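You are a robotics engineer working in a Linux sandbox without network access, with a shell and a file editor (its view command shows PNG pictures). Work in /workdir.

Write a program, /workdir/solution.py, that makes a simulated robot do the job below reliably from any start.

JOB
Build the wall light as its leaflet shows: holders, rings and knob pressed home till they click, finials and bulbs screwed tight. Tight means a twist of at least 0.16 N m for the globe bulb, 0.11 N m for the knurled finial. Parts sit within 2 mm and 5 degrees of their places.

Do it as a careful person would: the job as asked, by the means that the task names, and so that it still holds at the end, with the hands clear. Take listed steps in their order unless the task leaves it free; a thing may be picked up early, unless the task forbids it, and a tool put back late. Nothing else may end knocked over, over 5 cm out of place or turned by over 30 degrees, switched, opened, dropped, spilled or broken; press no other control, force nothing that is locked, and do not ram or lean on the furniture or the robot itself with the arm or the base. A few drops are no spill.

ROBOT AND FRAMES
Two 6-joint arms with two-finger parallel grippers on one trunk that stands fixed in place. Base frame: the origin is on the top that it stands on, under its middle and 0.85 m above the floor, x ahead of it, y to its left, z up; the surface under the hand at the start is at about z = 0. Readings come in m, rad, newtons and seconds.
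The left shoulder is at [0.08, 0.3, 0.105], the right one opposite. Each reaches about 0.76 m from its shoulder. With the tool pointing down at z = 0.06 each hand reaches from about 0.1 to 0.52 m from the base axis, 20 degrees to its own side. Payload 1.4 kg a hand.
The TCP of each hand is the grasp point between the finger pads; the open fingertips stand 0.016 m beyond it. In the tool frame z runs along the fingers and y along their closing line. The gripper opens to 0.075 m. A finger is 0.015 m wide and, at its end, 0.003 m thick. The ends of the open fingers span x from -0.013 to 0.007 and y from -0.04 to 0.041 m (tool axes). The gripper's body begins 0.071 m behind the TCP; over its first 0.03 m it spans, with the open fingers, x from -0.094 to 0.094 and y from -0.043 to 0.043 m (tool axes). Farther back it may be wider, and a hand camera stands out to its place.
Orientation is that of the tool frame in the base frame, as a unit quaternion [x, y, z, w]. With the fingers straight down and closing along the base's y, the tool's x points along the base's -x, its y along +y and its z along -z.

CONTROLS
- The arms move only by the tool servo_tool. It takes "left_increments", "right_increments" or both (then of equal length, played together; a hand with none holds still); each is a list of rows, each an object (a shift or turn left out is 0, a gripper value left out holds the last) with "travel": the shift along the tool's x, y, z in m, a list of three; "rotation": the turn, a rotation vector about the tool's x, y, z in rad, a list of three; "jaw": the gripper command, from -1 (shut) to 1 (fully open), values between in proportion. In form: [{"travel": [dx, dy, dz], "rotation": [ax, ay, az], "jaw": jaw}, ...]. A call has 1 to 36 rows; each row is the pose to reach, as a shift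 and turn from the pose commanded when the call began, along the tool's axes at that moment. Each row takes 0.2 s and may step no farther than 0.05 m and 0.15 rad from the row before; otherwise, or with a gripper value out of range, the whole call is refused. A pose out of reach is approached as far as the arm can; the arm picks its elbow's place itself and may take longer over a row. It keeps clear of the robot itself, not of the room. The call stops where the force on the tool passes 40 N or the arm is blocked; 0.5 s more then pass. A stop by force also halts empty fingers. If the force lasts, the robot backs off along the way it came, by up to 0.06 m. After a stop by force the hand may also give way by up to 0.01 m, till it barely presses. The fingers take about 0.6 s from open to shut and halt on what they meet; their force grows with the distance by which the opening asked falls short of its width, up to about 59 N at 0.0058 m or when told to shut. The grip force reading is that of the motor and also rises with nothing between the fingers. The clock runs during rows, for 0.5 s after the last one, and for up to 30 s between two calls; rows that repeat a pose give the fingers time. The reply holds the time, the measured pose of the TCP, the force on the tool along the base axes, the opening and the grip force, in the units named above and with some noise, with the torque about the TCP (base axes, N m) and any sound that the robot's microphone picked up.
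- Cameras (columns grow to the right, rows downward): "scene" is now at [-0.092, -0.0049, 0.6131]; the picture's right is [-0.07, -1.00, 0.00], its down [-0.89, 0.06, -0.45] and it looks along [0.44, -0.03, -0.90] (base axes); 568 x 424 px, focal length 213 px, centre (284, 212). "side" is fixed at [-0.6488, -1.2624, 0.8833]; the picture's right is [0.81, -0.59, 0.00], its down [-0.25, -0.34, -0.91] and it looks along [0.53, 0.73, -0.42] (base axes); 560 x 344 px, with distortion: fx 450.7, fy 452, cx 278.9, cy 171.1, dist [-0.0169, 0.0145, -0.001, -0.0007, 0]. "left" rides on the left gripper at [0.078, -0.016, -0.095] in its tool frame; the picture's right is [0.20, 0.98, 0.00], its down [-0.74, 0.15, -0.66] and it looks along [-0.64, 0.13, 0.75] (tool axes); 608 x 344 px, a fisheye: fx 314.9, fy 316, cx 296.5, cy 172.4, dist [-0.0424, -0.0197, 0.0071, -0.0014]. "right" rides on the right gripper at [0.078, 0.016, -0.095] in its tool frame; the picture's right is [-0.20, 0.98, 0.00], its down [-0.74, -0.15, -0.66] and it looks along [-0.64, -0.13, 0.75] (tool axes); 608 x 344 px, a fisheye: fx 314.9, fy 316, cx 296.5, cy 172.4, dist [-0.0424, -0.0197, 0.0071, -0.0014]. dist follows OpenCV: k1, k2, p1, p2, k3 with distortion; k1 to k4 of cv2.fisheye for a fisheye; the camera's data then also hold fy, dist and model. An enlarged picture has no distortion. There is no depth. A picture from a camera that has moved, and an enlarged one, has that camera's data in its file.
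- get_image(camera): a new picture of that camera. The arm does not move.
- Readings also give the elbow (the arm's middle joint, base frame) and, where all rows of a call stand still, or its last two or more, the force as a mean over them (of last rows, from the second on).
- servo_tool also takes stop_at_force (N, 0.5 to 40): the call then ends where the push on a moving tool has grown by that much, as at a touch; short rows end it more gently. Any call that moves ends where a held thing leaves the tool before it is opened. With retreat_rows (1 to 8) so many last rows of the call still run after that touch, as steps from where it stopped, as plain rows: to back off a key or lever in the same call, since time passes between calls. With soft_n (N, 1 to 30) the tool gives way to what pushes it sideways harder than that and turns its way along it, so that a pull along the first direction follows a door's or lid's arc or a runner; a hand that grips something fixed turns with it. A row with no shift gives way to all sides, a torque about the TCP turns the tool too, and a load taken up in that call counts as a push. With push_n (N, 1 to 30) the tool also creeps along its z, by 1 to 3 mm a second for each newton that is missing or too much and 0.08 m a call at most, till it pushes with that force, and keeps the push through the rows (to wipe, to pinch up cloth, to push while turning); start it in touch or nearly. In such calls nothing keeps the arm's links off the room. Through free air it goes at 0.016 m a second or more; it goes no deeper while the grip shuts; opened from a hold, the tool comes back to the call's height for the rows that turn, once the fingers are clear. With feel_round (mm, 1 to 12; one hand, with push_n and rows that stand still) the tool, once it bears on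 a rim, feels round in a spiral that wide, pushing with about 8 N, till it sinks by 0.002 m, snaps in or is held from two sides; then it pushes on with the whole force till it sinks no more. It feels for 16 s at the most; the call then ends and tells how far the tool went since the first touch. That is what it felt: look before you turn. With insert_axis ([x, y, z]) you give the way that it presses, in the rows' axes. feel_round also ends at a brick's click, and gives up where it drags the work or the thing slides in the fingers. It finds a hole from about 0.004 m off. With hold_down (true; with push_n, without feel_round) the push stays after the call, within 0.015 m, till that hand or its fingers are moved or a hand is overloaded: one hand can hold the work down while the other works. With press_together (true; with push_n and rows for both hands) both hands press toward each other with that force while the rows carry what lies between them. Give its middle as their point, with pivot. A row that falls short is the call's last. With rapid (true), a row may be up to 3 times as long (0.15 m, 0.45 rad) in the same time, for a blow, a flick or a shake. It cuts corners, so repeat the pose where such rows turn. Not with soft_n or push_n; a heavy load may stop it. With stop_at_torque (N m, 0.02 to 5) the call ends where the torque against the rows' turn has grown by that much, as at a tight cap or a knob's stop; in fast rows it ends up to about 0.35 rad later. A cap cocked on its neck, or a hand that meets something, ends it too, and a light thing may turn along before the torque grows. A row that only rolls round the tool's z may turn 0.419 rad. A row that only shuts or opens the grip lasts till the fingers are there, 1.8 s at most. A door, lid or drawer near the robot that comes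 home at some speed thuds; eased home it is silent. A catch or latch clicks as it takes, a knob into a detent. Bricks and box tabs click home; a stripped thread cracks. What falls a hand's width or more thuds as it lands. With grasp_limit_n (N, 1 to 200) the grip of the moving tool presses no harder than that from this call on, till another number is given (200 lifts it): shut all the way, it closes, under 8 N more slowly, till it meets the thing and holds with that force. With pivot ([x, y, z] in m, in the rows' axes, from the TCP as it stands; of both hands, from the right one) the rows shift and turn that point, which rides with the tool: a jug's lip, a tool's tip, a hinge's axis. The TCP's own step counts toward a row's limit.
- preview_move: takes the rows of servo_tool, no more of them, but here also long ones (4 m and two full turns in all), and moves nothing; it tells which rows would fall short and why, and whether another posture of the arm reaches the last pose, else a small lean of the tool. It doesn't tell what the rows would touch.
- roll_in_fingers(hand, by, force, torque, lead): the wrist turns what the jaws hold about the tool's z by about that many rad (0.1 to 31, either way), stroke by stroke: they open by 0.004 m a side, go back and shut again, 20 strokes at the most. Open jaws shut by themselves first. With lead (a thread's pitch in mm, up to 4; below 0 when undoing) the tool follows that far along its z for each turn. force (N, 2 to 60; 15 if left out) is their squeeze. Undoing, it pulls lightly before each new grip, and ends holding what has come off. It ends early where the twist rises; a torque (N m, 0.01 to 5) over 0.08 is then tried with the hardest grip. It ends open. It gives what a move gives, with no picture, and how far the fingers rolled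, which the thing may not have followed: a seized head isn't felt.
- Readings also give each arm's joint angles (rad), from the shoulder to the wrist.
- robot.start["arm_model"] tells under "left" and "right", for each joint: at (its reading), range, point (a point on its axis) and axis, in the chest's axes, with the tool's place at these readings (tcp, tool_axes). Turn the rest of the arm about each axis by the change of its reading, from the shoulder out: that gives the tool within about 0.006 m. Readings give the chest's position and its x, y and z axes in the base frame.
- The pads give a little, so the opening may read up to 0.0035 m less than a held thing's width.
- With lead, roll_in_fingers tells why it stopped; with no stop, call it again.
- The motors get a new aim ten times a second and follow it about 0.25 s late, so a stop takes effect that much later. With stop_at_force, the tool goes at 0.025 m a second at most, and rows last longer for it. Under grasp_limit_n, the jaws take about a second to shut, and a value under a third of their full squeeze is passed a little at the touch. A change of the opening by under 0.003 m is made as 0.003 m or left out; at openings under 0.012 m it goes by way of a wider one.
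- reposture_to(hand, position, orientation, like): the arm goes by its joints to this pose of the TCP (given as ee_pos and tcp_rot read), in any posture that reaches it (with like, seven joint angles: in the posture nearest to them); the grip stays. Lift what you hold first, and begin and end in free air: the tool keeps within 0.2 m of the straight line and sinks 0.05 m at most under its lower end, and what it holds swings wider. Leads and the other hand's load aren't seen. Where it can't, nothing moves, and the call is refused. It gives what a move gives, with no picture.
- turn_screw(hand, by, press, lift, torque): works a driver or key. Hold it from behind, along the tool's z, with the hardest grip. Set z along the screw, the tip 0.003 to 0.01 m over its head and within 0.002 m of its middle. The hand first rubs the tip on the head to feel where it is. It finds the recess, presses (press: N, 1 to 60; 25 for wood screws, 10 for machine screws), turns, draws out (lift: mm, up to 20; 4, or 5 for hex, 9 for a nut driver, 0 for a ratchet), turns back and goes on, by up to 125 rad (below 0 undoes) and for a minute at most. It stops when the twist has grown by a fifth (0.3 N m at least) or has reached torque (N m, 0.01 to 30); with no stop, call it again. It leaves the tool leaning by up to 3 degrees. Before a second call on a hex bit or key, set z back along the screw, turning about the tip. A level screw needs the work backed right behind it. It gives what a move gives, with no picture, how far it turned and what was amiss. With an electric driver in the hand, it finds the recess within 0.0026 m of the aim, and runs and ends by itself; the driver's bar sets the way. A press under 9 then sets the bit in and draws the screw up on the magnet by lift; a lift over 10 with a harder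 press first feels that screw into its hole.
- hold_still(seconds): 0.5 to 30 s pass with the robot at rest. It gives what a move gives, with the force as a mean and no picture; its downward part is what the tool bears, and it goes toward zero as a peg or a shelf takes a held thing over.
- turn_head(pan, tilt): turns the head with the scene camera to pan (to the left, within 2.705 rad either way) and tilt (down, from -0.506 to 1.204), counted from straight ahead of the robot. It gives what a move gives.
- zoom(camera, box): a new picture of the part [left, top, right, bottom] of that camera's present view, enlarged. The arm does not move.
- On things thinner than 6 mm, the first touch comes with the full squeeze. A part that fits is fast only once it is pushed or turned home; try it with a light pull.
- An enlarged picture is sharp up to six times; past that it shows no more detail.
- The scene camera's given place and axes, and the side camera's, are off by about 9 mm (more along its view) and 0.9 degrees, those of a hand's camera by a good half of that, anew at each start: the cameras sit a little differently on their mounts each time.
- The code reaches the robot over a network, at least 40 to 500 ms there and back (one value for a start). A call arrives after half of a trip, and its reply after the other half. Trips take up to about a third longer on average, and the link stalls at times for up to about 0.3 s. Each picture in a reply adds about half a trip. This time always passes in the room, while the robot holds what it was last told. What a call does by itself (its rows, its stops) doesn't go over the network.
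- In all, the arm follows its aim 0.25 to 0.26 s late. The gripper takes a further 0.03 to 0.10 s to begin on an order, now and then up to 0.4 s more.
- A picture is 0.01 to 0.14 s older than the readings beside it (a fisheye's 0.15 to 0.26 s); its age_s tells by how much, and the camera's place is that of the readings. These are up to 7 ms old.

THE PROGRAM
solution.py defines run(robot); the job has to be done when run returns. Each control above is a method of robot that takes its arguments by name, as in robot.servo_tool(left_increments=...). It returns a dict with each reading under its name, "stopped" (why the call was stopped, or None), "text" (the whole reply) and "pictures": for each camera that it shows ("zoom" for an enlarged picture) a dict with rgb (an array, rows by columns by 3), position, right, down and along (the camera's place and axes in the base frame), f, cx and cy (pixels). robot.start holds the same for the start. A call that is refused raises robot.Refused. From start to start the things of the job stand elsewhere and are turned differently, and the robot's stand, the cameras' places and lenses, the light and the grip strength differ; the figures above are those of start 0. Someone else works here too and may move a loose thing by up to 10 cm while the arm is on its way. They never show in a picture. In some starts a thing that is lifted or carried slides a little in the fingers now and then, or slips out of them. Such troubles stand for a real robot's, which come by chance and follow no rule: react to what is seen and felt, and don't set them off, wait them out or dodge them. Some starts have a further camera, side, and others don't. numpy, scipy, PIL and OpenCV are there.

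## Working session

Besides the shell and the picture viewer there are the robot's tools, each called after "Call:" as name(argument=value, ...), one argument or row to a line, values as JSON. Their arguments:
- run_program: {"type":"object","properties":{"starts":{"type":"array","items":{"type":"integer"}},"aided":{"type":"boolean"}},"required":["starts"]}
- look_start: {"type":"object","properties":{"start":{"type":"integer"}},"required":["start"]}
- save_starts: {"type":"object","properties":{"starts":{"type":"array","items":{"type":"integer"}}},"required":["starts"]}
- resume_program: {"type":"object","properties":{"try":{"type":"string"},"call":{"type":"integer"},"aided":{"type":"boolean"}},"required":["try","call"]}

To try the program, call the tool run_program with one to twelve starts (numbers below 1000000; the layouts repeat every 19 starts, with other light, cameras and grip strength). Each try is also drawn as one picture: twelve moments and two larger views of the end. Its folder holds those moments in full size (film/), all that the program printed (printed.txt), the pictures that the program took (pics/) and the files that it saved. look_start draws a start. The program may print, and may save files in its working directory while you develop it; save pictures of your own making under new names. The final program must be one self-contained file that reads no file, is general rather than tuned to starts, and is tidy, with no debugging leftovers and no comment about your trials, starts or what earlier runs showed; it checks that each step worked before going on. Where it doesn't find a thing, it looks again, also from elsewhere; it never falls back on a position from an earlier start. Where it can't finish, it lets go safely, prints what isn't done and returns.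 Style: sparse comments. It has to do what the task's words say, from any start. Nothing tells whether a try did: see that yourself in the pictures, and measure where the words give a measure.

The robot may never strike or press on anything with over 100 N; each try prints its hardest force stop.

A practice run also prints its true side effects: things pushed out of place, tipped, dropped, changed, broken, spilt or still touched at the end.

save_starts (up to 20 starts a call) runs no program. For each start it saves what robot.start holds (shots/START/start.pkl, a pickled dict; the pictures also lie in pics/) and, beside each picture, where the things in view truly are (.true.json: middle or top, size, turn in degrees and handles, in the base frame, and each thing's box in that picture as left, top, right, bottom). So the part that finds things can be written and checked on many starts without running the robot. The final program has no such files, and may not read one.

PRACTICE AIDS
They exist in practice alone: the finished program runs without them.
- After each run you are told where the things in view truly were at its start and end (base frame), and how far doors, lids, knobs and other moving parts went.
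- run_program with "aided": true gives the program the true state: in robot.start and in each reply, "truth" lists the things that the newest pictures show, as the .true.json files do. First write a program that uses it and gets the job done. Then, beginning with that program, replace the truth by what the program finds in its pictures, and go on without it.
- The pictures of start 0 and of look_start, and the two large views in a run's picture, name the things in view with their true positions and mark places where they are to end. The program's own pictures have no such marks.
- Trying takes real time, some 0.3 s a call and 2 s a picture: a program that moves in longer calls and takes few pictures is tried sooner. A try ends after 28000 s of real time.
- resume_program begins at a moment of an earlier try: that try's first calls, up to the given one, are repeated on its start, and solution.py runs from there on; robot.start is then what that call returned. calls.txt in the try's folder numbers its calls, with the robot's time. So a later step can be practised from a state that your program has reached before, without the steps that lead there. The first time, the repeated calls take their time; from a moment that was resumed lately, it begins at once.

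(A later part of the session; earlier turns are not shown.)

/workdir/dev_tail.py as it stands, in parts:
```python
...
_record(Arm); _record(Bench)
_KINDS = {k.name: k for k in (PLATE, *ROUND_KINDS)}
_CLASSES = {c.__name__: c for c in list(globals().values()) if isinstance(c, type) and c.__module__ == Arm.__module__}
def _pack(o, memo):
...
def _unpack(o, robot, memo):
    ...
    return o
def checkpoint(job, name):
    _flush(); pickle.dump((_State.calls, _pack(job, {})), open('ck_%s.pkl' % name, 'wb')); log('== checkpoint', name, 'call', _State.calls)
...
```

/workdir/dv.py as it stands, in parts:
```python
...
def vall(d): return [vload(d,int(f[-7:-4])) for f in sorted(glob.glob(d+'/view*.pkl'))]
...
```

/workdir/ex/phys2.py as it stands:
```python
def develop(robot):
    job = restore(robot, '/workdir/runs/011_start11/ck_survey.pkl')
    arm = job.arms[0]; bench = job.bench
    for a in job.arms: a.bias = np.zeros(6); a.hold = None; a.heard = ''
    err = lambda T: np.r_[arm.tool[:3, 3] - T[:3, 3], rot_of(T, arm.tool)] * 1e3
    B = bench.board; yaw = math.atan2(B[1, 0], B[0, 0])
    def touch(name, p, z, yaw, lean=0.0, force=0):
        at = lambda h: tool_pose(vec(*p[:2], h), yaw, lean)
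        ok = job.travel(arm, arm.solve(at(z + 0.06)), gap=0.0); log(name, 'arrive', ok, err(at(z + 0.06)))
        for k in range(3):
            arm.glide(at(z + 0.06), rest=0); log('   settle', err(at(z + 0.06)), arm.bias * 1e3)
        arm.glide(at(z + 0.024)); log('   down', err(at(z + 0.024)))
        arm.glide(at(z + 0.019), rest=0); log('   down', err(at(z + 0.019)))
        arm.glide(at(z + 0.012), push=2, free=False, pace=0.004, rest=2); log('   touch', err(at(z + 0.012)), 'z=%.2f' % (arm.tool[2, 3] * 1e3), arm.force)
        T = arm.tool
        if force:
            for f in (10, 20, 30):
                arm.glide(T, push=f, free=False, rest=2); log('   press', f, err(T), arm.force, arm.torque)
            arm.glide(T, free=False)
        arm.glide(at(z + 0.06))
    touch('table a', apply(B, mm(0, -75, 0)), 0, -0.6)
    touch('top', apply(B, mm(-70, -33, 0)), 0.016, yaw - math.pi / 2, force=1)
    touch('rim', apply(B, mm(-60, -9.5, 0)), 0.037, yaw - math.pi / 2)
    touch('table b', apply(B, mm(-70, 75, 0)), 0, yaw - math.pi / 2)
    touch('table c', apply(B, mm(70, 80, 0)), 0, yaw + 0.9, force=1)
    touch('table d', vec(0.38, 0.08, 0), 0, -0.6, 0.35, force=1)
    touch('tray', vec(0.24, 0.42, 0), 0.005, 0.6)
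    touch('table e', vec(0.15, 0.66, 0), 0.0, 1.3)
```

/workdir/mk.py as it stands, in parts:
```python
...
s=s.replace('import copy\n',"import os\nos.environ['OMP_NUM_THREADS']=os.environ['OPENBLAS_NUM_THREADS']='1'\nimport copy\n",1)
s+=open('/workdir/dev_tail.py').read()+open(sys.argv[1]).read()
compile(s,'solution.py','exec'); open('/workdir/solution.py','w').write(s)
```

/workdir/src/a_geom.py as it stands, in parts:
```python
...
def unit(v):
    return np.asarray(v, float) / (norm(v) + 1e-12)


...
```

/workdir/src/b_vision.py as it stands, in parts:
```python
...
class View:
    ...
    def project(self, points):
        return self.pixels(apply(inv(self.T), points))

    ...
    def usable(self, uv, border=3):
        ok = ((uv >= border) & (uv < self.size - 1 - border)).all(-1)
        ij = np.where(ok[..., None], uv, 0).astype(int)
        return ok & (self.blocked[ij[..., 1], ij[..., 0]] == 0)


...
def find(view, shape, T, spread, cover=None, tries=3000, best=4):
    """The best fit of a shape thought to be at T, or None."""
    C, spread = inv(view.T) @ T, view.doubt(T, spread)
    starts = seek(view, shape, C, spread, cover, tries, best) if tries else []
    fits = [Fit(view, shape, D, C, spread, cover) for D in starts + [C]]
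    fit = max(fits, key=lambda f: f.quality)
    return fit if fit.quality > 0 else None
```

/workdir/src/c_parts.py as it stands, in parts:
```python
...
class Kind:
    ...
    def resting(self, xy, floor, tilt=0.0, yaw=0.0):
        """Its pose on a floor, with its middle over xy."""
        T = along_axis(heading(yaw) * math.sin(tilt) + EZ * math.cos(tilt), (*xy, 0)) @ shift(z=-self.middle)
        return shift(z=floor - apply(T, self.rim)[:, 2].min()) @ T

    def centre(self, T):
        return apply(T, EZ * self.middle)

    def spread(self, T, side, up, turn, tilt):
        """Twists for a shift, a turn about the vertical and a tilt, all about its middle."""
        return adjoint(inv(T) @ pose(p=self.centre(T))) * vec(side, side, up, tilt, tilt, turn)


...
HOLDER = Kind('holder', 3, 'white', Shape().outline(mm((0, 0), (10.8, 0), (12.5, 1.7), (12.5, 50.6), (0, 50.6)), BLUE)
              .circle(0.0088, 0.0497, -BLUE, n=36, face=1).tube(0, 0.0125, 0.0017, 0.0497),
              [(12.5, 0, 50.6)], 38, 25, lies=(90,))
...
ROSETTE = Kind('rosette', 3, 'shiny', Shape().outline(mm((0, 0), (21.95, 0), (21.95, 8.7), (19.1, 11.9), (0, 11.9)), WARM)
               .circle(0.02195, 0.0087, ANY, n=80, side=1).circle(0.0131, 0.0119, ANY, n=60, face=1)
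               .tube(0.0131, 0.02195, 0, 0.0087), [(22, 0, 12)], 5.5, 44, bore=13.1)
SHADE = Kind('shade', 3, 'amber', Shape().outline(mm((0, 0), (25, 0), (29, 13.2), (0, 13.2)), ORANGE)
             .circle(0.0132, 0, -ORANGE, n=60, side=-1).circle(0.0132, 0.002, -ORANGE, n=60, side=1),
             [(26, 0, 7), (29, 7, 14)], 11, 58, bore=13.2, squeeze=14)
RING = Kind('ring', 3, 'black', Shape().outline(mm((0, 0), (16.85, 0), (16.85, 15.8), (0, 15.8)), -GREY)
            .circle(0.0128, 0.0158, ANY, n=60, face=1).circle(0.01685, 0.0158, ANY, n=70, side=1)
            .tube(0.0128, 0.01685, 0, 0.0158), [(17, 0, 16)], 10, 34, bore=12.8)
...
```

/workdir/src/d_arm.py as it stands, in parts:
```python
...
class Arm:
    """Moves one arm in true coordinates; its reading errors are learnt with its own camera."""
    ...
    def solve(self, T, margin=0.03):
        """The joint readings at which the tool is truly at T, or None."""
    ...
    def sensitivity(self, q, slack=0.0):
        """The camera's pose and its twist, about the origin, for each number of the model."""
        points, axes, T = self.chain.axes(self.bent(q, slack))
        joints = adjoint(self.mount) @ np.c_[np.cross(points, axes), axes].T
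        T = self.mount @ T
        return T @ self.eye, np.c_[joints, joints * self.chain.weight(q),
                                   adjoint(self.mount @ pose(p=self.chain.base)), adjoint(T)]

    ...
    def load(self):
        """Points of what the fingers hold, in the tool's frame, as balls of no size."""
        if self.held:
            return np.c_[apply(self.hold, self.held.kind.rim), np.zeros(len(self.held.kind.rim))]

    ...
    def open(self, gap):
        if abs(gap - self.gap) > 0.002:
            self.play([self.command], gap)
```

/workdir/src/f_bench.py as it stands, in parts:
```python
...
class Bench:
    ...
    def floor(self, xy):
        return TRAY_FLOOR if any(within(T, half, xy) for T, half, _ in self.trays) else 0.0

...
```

Call:
resume_program(
  try="011_start11",
  call=80,
)

```text
start 11: the program ran to its end; ended at 326 s after 76 calls; force stops 0; side effects: none; picture: runs/012_start11/film.png
truly, at the start (base frame, m): light backboard middle [0.283, 0.189, 0.027], turned 37.0 degrees; rosette middle [0.305, 0.405, 0.011], turned -90.0 degrees; amber shade middle [0.238, -0.024, 0.012], turned -90.0 degrees; rosette middle [0.305, 0.483, 0.011], turned -90.0 degrees; amber shade middle [0.243, -0.125, 0.012], turned -5.0 degrees; rosette middle [0.305, 0.561, 0.011], turned -90.0 degrees; amber shade middle [0.238, -0.2, 0.012], turned -90.0 degrees; cover plate middle [0.408, 0.49, 0.013], turned -90.0 degrees; lamp holder middle [0.106, 0.531, 0.013], turned -166.0 degrees; shade ring middle [0.318, -0.024, 0.013], turned -90.0 degrees; globe bulb middle [0.377, -0.002, 0.028], turned -86.0 degrees; lamp holder middle [0.077, 0.599, 0.013], turned -41.0 degrees; shade ring middle [0.311, -0.118, 0.013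], turned 96.0 degrees; globe bulb middle [0.396, -0.108, 0.042], turned -90.0 degrees; lamp holder middle [0.235, 0.518, 0.031], turned -90.0 degrees; shade ring middle [0.318, -0.184, 0.013], turned -90.0 degrees
truly, at the end (base frame, m): light backboard middle [0.283, 0.189, 0.027], turned 37.0 degrees; rosette middle [0.305, 0.405, 0.011], turned -90.0 degrees; amber shade middle [0.238, -0.024, 0.012], turned -90.0 degrees; rosette middle [0.305, 0.483, 0.011], turned -90.0 degrees; amber shade middle [0.243, -0.125, 0.012], turned -5.0 degrees; rosette middle [0.305, 0.561, 0.011], turned -90.0 degrees; amber shade middle [0.238, -0.2, 0.012], turned -90.0 degrees; cover plate middle [0.408, 0.49, 0.013], turned -90.0 degrees; lamp holder middle [0.106, 0.531, 0.013], turned -166.0 degrees; shade ring middle [0.318, -0.024, 0.013], turned -90.0 degrees; globe bulb middle [0.377, -0.002, 0.028], turned -86.0 degrees; lamp holder middle [0.077, 0.599, 0.013], turned -41.0 degrees; shade ring middle [0.311, -0.118, 0.013], turned 96.0 degrees; globe bulb middle [0.396, -0.108, 0.042], turned -90.0 degrees; lamp holder middle [0.235, 0.518, 0.031], turned -90.0 degrees; shade ring middle [0.318, -0.184, 0.013], turned -90.0 degrees
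```

```bash
cd /workdir; cut -c13-150 runs/012_start11/log.txt | sed 's/  */ /g'
```

```text
 0.1 table a arrive True [-0.89 0.19 0.86 6.37 -2.84 -6.95]
 0.1 settle [-1.12 0.19 -0.19 0.59 3.95 -0.85] [-0.34 3.92 -3.92 -0.31 4.24 -3.05]
 0.1 settle [ 2.06 -0.94 1.32 0.73 -5.92 5.32] [ 1.09 3.92 1.7 -1.34 4.24 0.51]
 0.1 settle [-0.2 0.32 -2.27 -1.24 -0.05 1.25] [ 0.44 3.73 -3.59 4.23 3.49 1.08]
 0.1 down [-0.07 0.62 2.14 -2.55 0.93 1.84]
 0.1 down [-0.6 0.49 0.02 -1.75 4.72 -4.57]
 0.1 touch [ 0.25 -0.06 -0.61 -0.81 -2.27 -3.48] z=11.39 [ 1.8 -1.6 4.5]
 0.1 top arrive True [ 0.79 -1.23 -0.32 0.84 -2.22 -3.71]
 0.2 settle [-0.32 0.24 0.33 1.73 3.93 -2.1 ] [-1.31 -4.25 -2.95 1.47 1.43 -4.71]
 0.2 settle [-0.06 0.18 0.24 0.94 -0.91 3.98] [-0.79 -3.31 -3.34 1.47 2.59 -2.14]
 0.2 settle [0. 0.16 0.32 0.49 0.46 2.69] [-0.42 -3.12 -2.38 1.47 3.04 0.09]
 0.2 down [-0.27 0.44 2.28 -1.12 -7.98 1.42]
 0.2 down [-0.41 0.02 0.19 0.19 2.65 -1.43]
 0.2 touch [ 0.18 -0.17 4.04 -0.18 -1.82 -1.57] z=32.04 [0. 0. 6.6]
 0.2 press 10 [-0.1 -0.19 -0.2 0.04 0.03 -0.51] [-0.2 0.4 8. ] [-0.16 -0.03 -0.02]
 0.2 press 20 [-0.05 -0.25 -0.49 0.95 -0.79 -0.19] [-0.9 -0.2 15.8] [-0.05 -0.12 0.03]
 0.2 press 30 [-0.28 -0.57 -1.33 2.87 3.07 -0.6 ] [-1.3 1. 25. ] [-0.18 -0.02 0.03]
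 0.2 rim arrive True [ 1.49 -2.31 3.09 -2.14 -13.75 1.64]
 0.2 settle [ 0.32 -0.22 0.6 -2.25 -1.85 1.38] [ 0.08 2.02 -2.56 1.93 3.04 0.21]
 0.2 settle [ 0.6 0.05 0.23 0.66 -1.35 -2.53] [ 1.53 1.76 -1.56 1.93 3.65 0.21]
 0.2 settle [-0.12 0.54 -0.34 0.13 3.52 -1.47] [ 3.05 1.76 -1.64 1.93 3.04 0.21]
 0.2 down [-1.19 -0.17 0.27 -0.25 3. 4.55]
 0.2 down [-1.33 -0.2 -0.11 2.81 3.1 2.3 ]
 0.2 touch [ 0.01 -0.25 4.01 2.11 1.23 -0.88] z=53.01 [ 0.8 -1.1 8.4]
 0.2 table b arrive True [-0.32 -1.36 1.72 -0.56 -1.63 10.34]
 0.2 settle [-0.13 -0.36 0.31 -0. -0.48 1.98] [-0.57 0.46 -0.17 -2.87 4.69 1.07]
 0.2 settle [ 0.18 0.03 0.37 -0.03 -0.55 -0.92] [ 0.02 0.46 0.74 -3.63 4.69 1.07]
 0.2 settle [ 0.59 -0.24 -0.69 -2.55 -1.98 0.11] [-1.61 0.46 -0.43 -0.52 4.69 1.07]
 0.3 down [-0.29 0.36 21.63 -1.2 1.33 -1.46]
 0.3 down [-2.43 2.37 26.77 2.16 16.12 -1.87]
 0.3 touch [-4.77 4.3 35.34 6.5 37.2 -2.35] z=47.34 [0.8 0.1 1.3]
 0.3 table c arrive True [ -6.01 -1.96 33.38 -35.79 0.34 8.1 ]
 0.3 settle [ -4.09 -0. 35.12 -37.38 2.01 -4.61] [ -4.68 30. 30. -30. -1.05 -1.23]
 0.3 settle [ -4.27 -0.4 34.24 -39.15 5.61 -3.7 ] [ -4.68 30. 30. -30. -1.73 -3.47]
 0.3 settle [ -4.41 -0.45 34.22 -41.18 4.25 -3.27] [ -4.68 30. 30. -30. -1.73 -6.88]
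 0.3 down [ -5.92 -0.64 37.44 -31.81 4.14 -1.74]
 0.3 down [ -6.41 -0.91 36.34 -31.75 4.16 1.59]
 0.3 touch [ -8.25 -0.78 34.76 -38.52 3.98 -2.3 ] z=46.76 [ 0.6 -0.2 1.3]
 0.3 press 10 [ -8.43 3.75 25.33 -53.95 -22.1 0.5 ] [1.3 1. 1.1] [-0.07 -0.01 -0.05]
 0.3 press 20 [-16.76 8.45 12.06 -92.87 -49.84 0.99] [ 0.4 -0.8 0.8] [-0.02 0.03 -0.03]
 0.3 press 30 [ -22.3 13.63 3.3 -113.46 -83.09 0.57] [1. 0.3 0.6] [-0.08 0.04 -0.03]
 0.4 table d arrive True [-0.09 3.12 30.02 -1.12 28.11 -1.92]
 0.4 settle [-2.78 -0.06 30.63 1.56 29.31 7.03] [ -3.63 25.41 30. -30. -5.69 -1.87]
 0.4 settle [-1.63 1.87 31. 0.45 30.57 -2.97] [ -2.05 25.41 30. -30. -5.69 -1.99]
 0.4 settle [-1.37 1.12 33.14 0.27 28.62 -0.96] [ -2.05 25.41 30. -30. -4.99 -1.99]
 0.4 down [-4.05 2.47 31.03 0.79 30.79 0.03]
 0.4 down [-3.91 2.71 31.4 0.52 35.38 0.08]
 0.4 touch [-8.61 5.4 25.16 0.63 47.73 0.95] z=37.16 [0.1 0. 1.1]
 0.4 press 10 [-18.1 12.52 7.26 0.39 123.46 -0.88] [-1.7 0.6 -0.9] [ 0. -0.04 -0.03]
 0.4 press 20 [-34.39 24.02 -12.8 -1.66 208.97 -1.53] [0.6 1.4 1.1] [-0.02 -0.02 -0.02]
 0.4 press 30 [-47.5 31.27 -25.4 3.76 267.18 0.59] [ 4.2 -2.1 7. ] [0.02 0.04 0.05]
 0.5 tray arrive True [-1.59 -2.64 37.27 -2.41 17.63 4.16]
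 0.5 settle [-2.97 -2.91 35.41 -3.31 32.62 2.66] [ -8.37 30. 30. -30. -4.99 -9.03]
 0.5 settle [-3.9 -1.34 35.03 -1.61 35.58 -0.87] [ -6.39 30. 30. -30. -3.74 -7.64]
 0.5 settle [-3.98 -1.77 35.7 -2.64 36.33 0.79] [ -5.69 30. 30. -30. -3.47 -7.64]
 0.5 down [-5.47 -2.7 37.64 -1.52 30.23 0.39]
 0.5 down [-5.8 -3.01 37.11 -2.23 34.14 -0.97]
 0.5 touch [-6.1 -3.14 35.03 -3.25 33.58 -1.63] z=52.03 [-0.7 -0.9 1.6]
 0.5 table e arrive True [-1.39 -2.69 33.95 1.07 17.67 1.29]
 0.5 settle [-1.09 -3.17 33.12 0.47 22.19 0.57] [ -3.13 25.93 30. -30. -2.66 -2.42]
 0.6 settle [-1.27 -3.53 34.1 0.65 24.99 0.2 ] [ -3.13 25.93 30. -30. -2.66 -2.42]
 0.6 settle [-1.25 -3.51 34.4 0.66 24.94 0.69] [ -3.13 25.93 30. -30. -2.66 -2.42]
 0.6 down [-2.39 -5.96 32.22 0.02 29.75 -2.02]
 0.6 down [-1.98 -5.62 33.59 -0.35 26.86 -0.65]
 0.6 touch [-2.08 -5.99 31.61 0.29 25.1 0.91] z=43.61 [ 0.1 -1. 0.6]
 0.6 end
```

```bash
cd /workdir; sed -n 100,116p runs/012_start11/calls.txt; cat > t_z.py <<'E'
exec(open('dv.py').read())
exec(open('dev_tail.py').read().split("def checkpoint")[0].split("_KINDS =")[1].join(["_KINDS =",""]).replace("c.__module__ == Arm.__module__","c.__module__ == Arm.__module__"))
def ck(path): return _unpack(pickle.load(open(path,'rb'))[1],None,{})
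for d in sorted(glob.glob('runs/01[01]_*')):
    job=ck(d+'/ck_survey.pkl'); V=[v for v in vall(d) if v.cam=='left' and v.call>35]; arm=job.arms[0]
    for v in V: v.T=arm.sensitivity(v.q,v.slack)[0]; v.cov=np.zeros((6,6)); v.wood=arm.wood
    for t in job.bench.things:
        if t.score<.8 or t.kind not in (HOLDER,ROSETTE,SHADE,RING): continue
        A=np.zeros((3,3));b=np.zeros(3);n=0;zs=[]
        for v in V:
            if not v.usable(v.project(t.centre),40): continue
            f=find(v,t.kind.shape,t.T,t.kind.spread(t.T,.003,.004,.05,.02),tries=300)
            if f and f.quality>.7:
                c=t.kind.centre(f.T); r=unit(c-v.T[:3,3]); P=np.eye(3)-np.outer(r,r); A+=P;b+=P@c;n+=1;zs.append(c[2])
        if n>=2 and np.linalg.eigvalsh(A)[0]>.12:
            c=np.linalg.solve(A,b); want=t.kind.centre(t.kind.resting((0,0),job.bench.floor(c[:2]),0 if t.upright else math.pi/2))[2]
            print(d[-7:],t.kind.name,n,'tri %.1f size %.1f'%((c[2]-want)*1e3,(np.mean(zs)-want)*1e3))
E
OMP_NUM_THREADS=1 python3 t_z.py
```

```text
100 198.3 s servo_tool
101 199.3 s servo_tool
102 200.0 s servo_tool
103 200.8 s servo_tool
104 201.5 s servo_tool
105 203.3 s servo_tool
106 204.1 s servo_tool
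107 206.1 s servo_tool
108 208.2 s servo_tool
109 209.8 s servo_tool
110 210.6 s servo_tool
111 211.3 s servo_tool
112 212.3 s servo_tool
113 213.4 s servo_tool
114 214.4 s servo_tool
115 217.2 s servo_tool
116 219.3 s servo_tool
_start0 rosette 2 tri -0.2 size -3.8
_start1 holder 3 tri -3.2 size -3.7
_start1 rosette 4 tri -3.3 size -5.1
_start1 rosette 3 tri -4.9 size -5.5
_start1 rosette 5 tri -4.1 size -5.8
start13 rosette 4 tri -2.9 size -3.8
start13 rosette 3 tri -3.4 size -4.9
start13 rosette 3 tri -2.6 size -4.7
_start9 ring 4 tri -2.8 size -4.4
_start9 holder 3 tri -4.2 size -1.8
_start9 rosette 3 tri -4.5 size -6.2
_start9 rosette 3 tri -4.6 size -4.9
_start9 rosette 4 tri -3.0 size -4.5
start11 holder 3 tri -5.0 size -2.2
start11 rosette 2 tri -6.0 size -6.5
```

View /workdir/runs/012_start11/film.png

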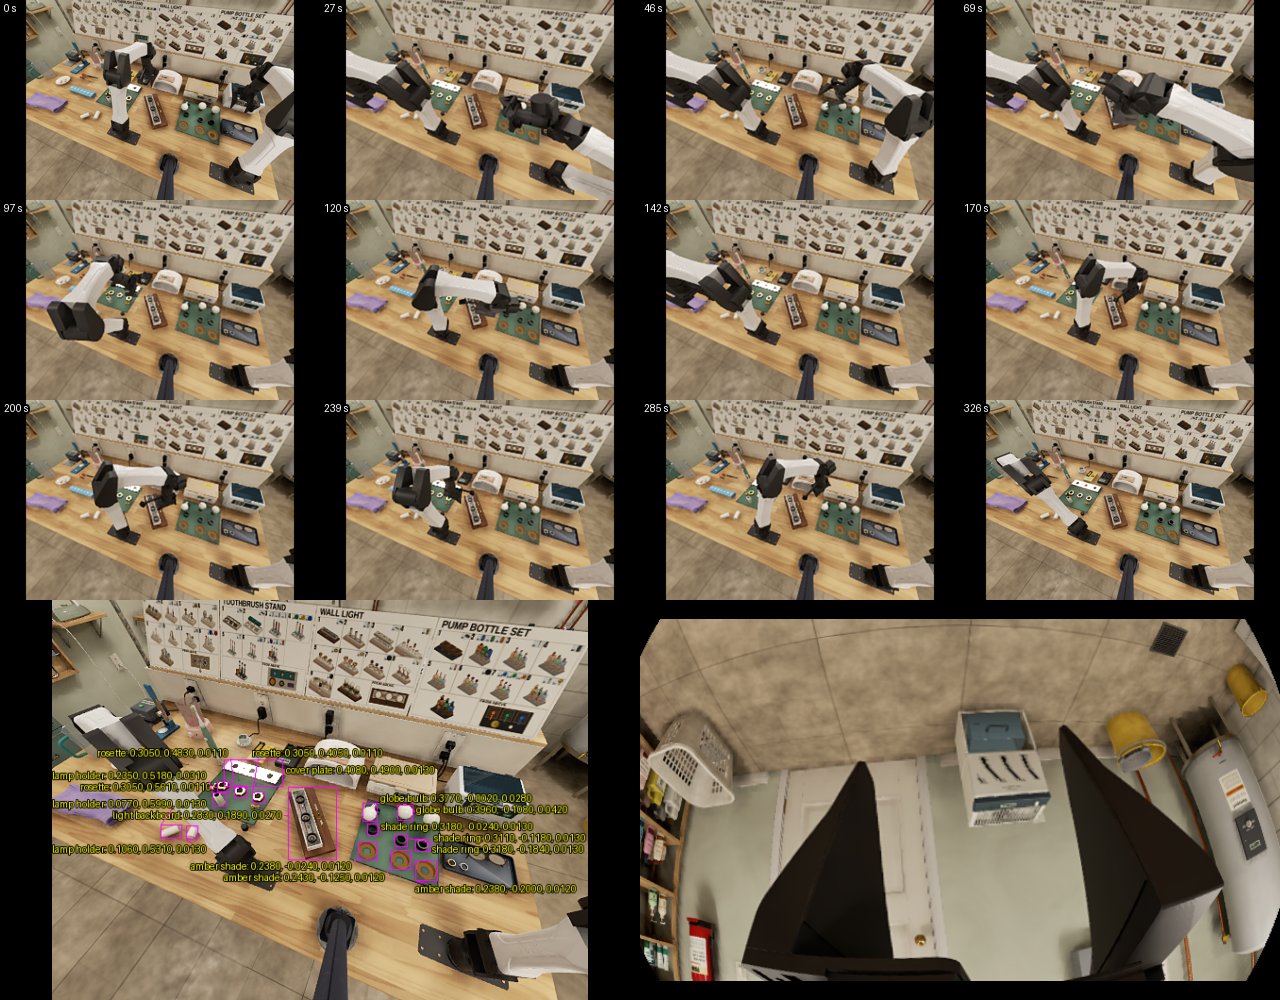

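```bash
cd /workdir && ls && wc -l src/*.py
```

```text
ba.py
dev_base.py
dev_tail.py
dv.py
ex
exp.py
mk.py
mont.py
pics
runs
shots
show.py
solution.py
src
start0
t_b4.py
t_bd.py
t_board.py
t_board2.py
t_board3.py
t_cal.py
t_cal2.py
t_cal3.py
t_cal4.py
t_cal5.py
t_close.py
t_col.py
t_dims.py
t_fing.py
t_fing2.py
t_grip.py
t_k2.py
t_k3.py
t_kin.py
t_lag.py
t_parts.py
t_ph.py
t_rect.py
t_spot.py
t_spot2.py
t_tiles.py
t_tray.py
t_v.py
t_z.py
tmp
vw.py
  190 src/a_geom.py
  363 src/b_vision.py
  273 src/c_parts.py
  211 src/d_arm.py
  121 src/e_space.py
  178 src/f_bench.py
  127 src/g_survey.py
 1463 total
```

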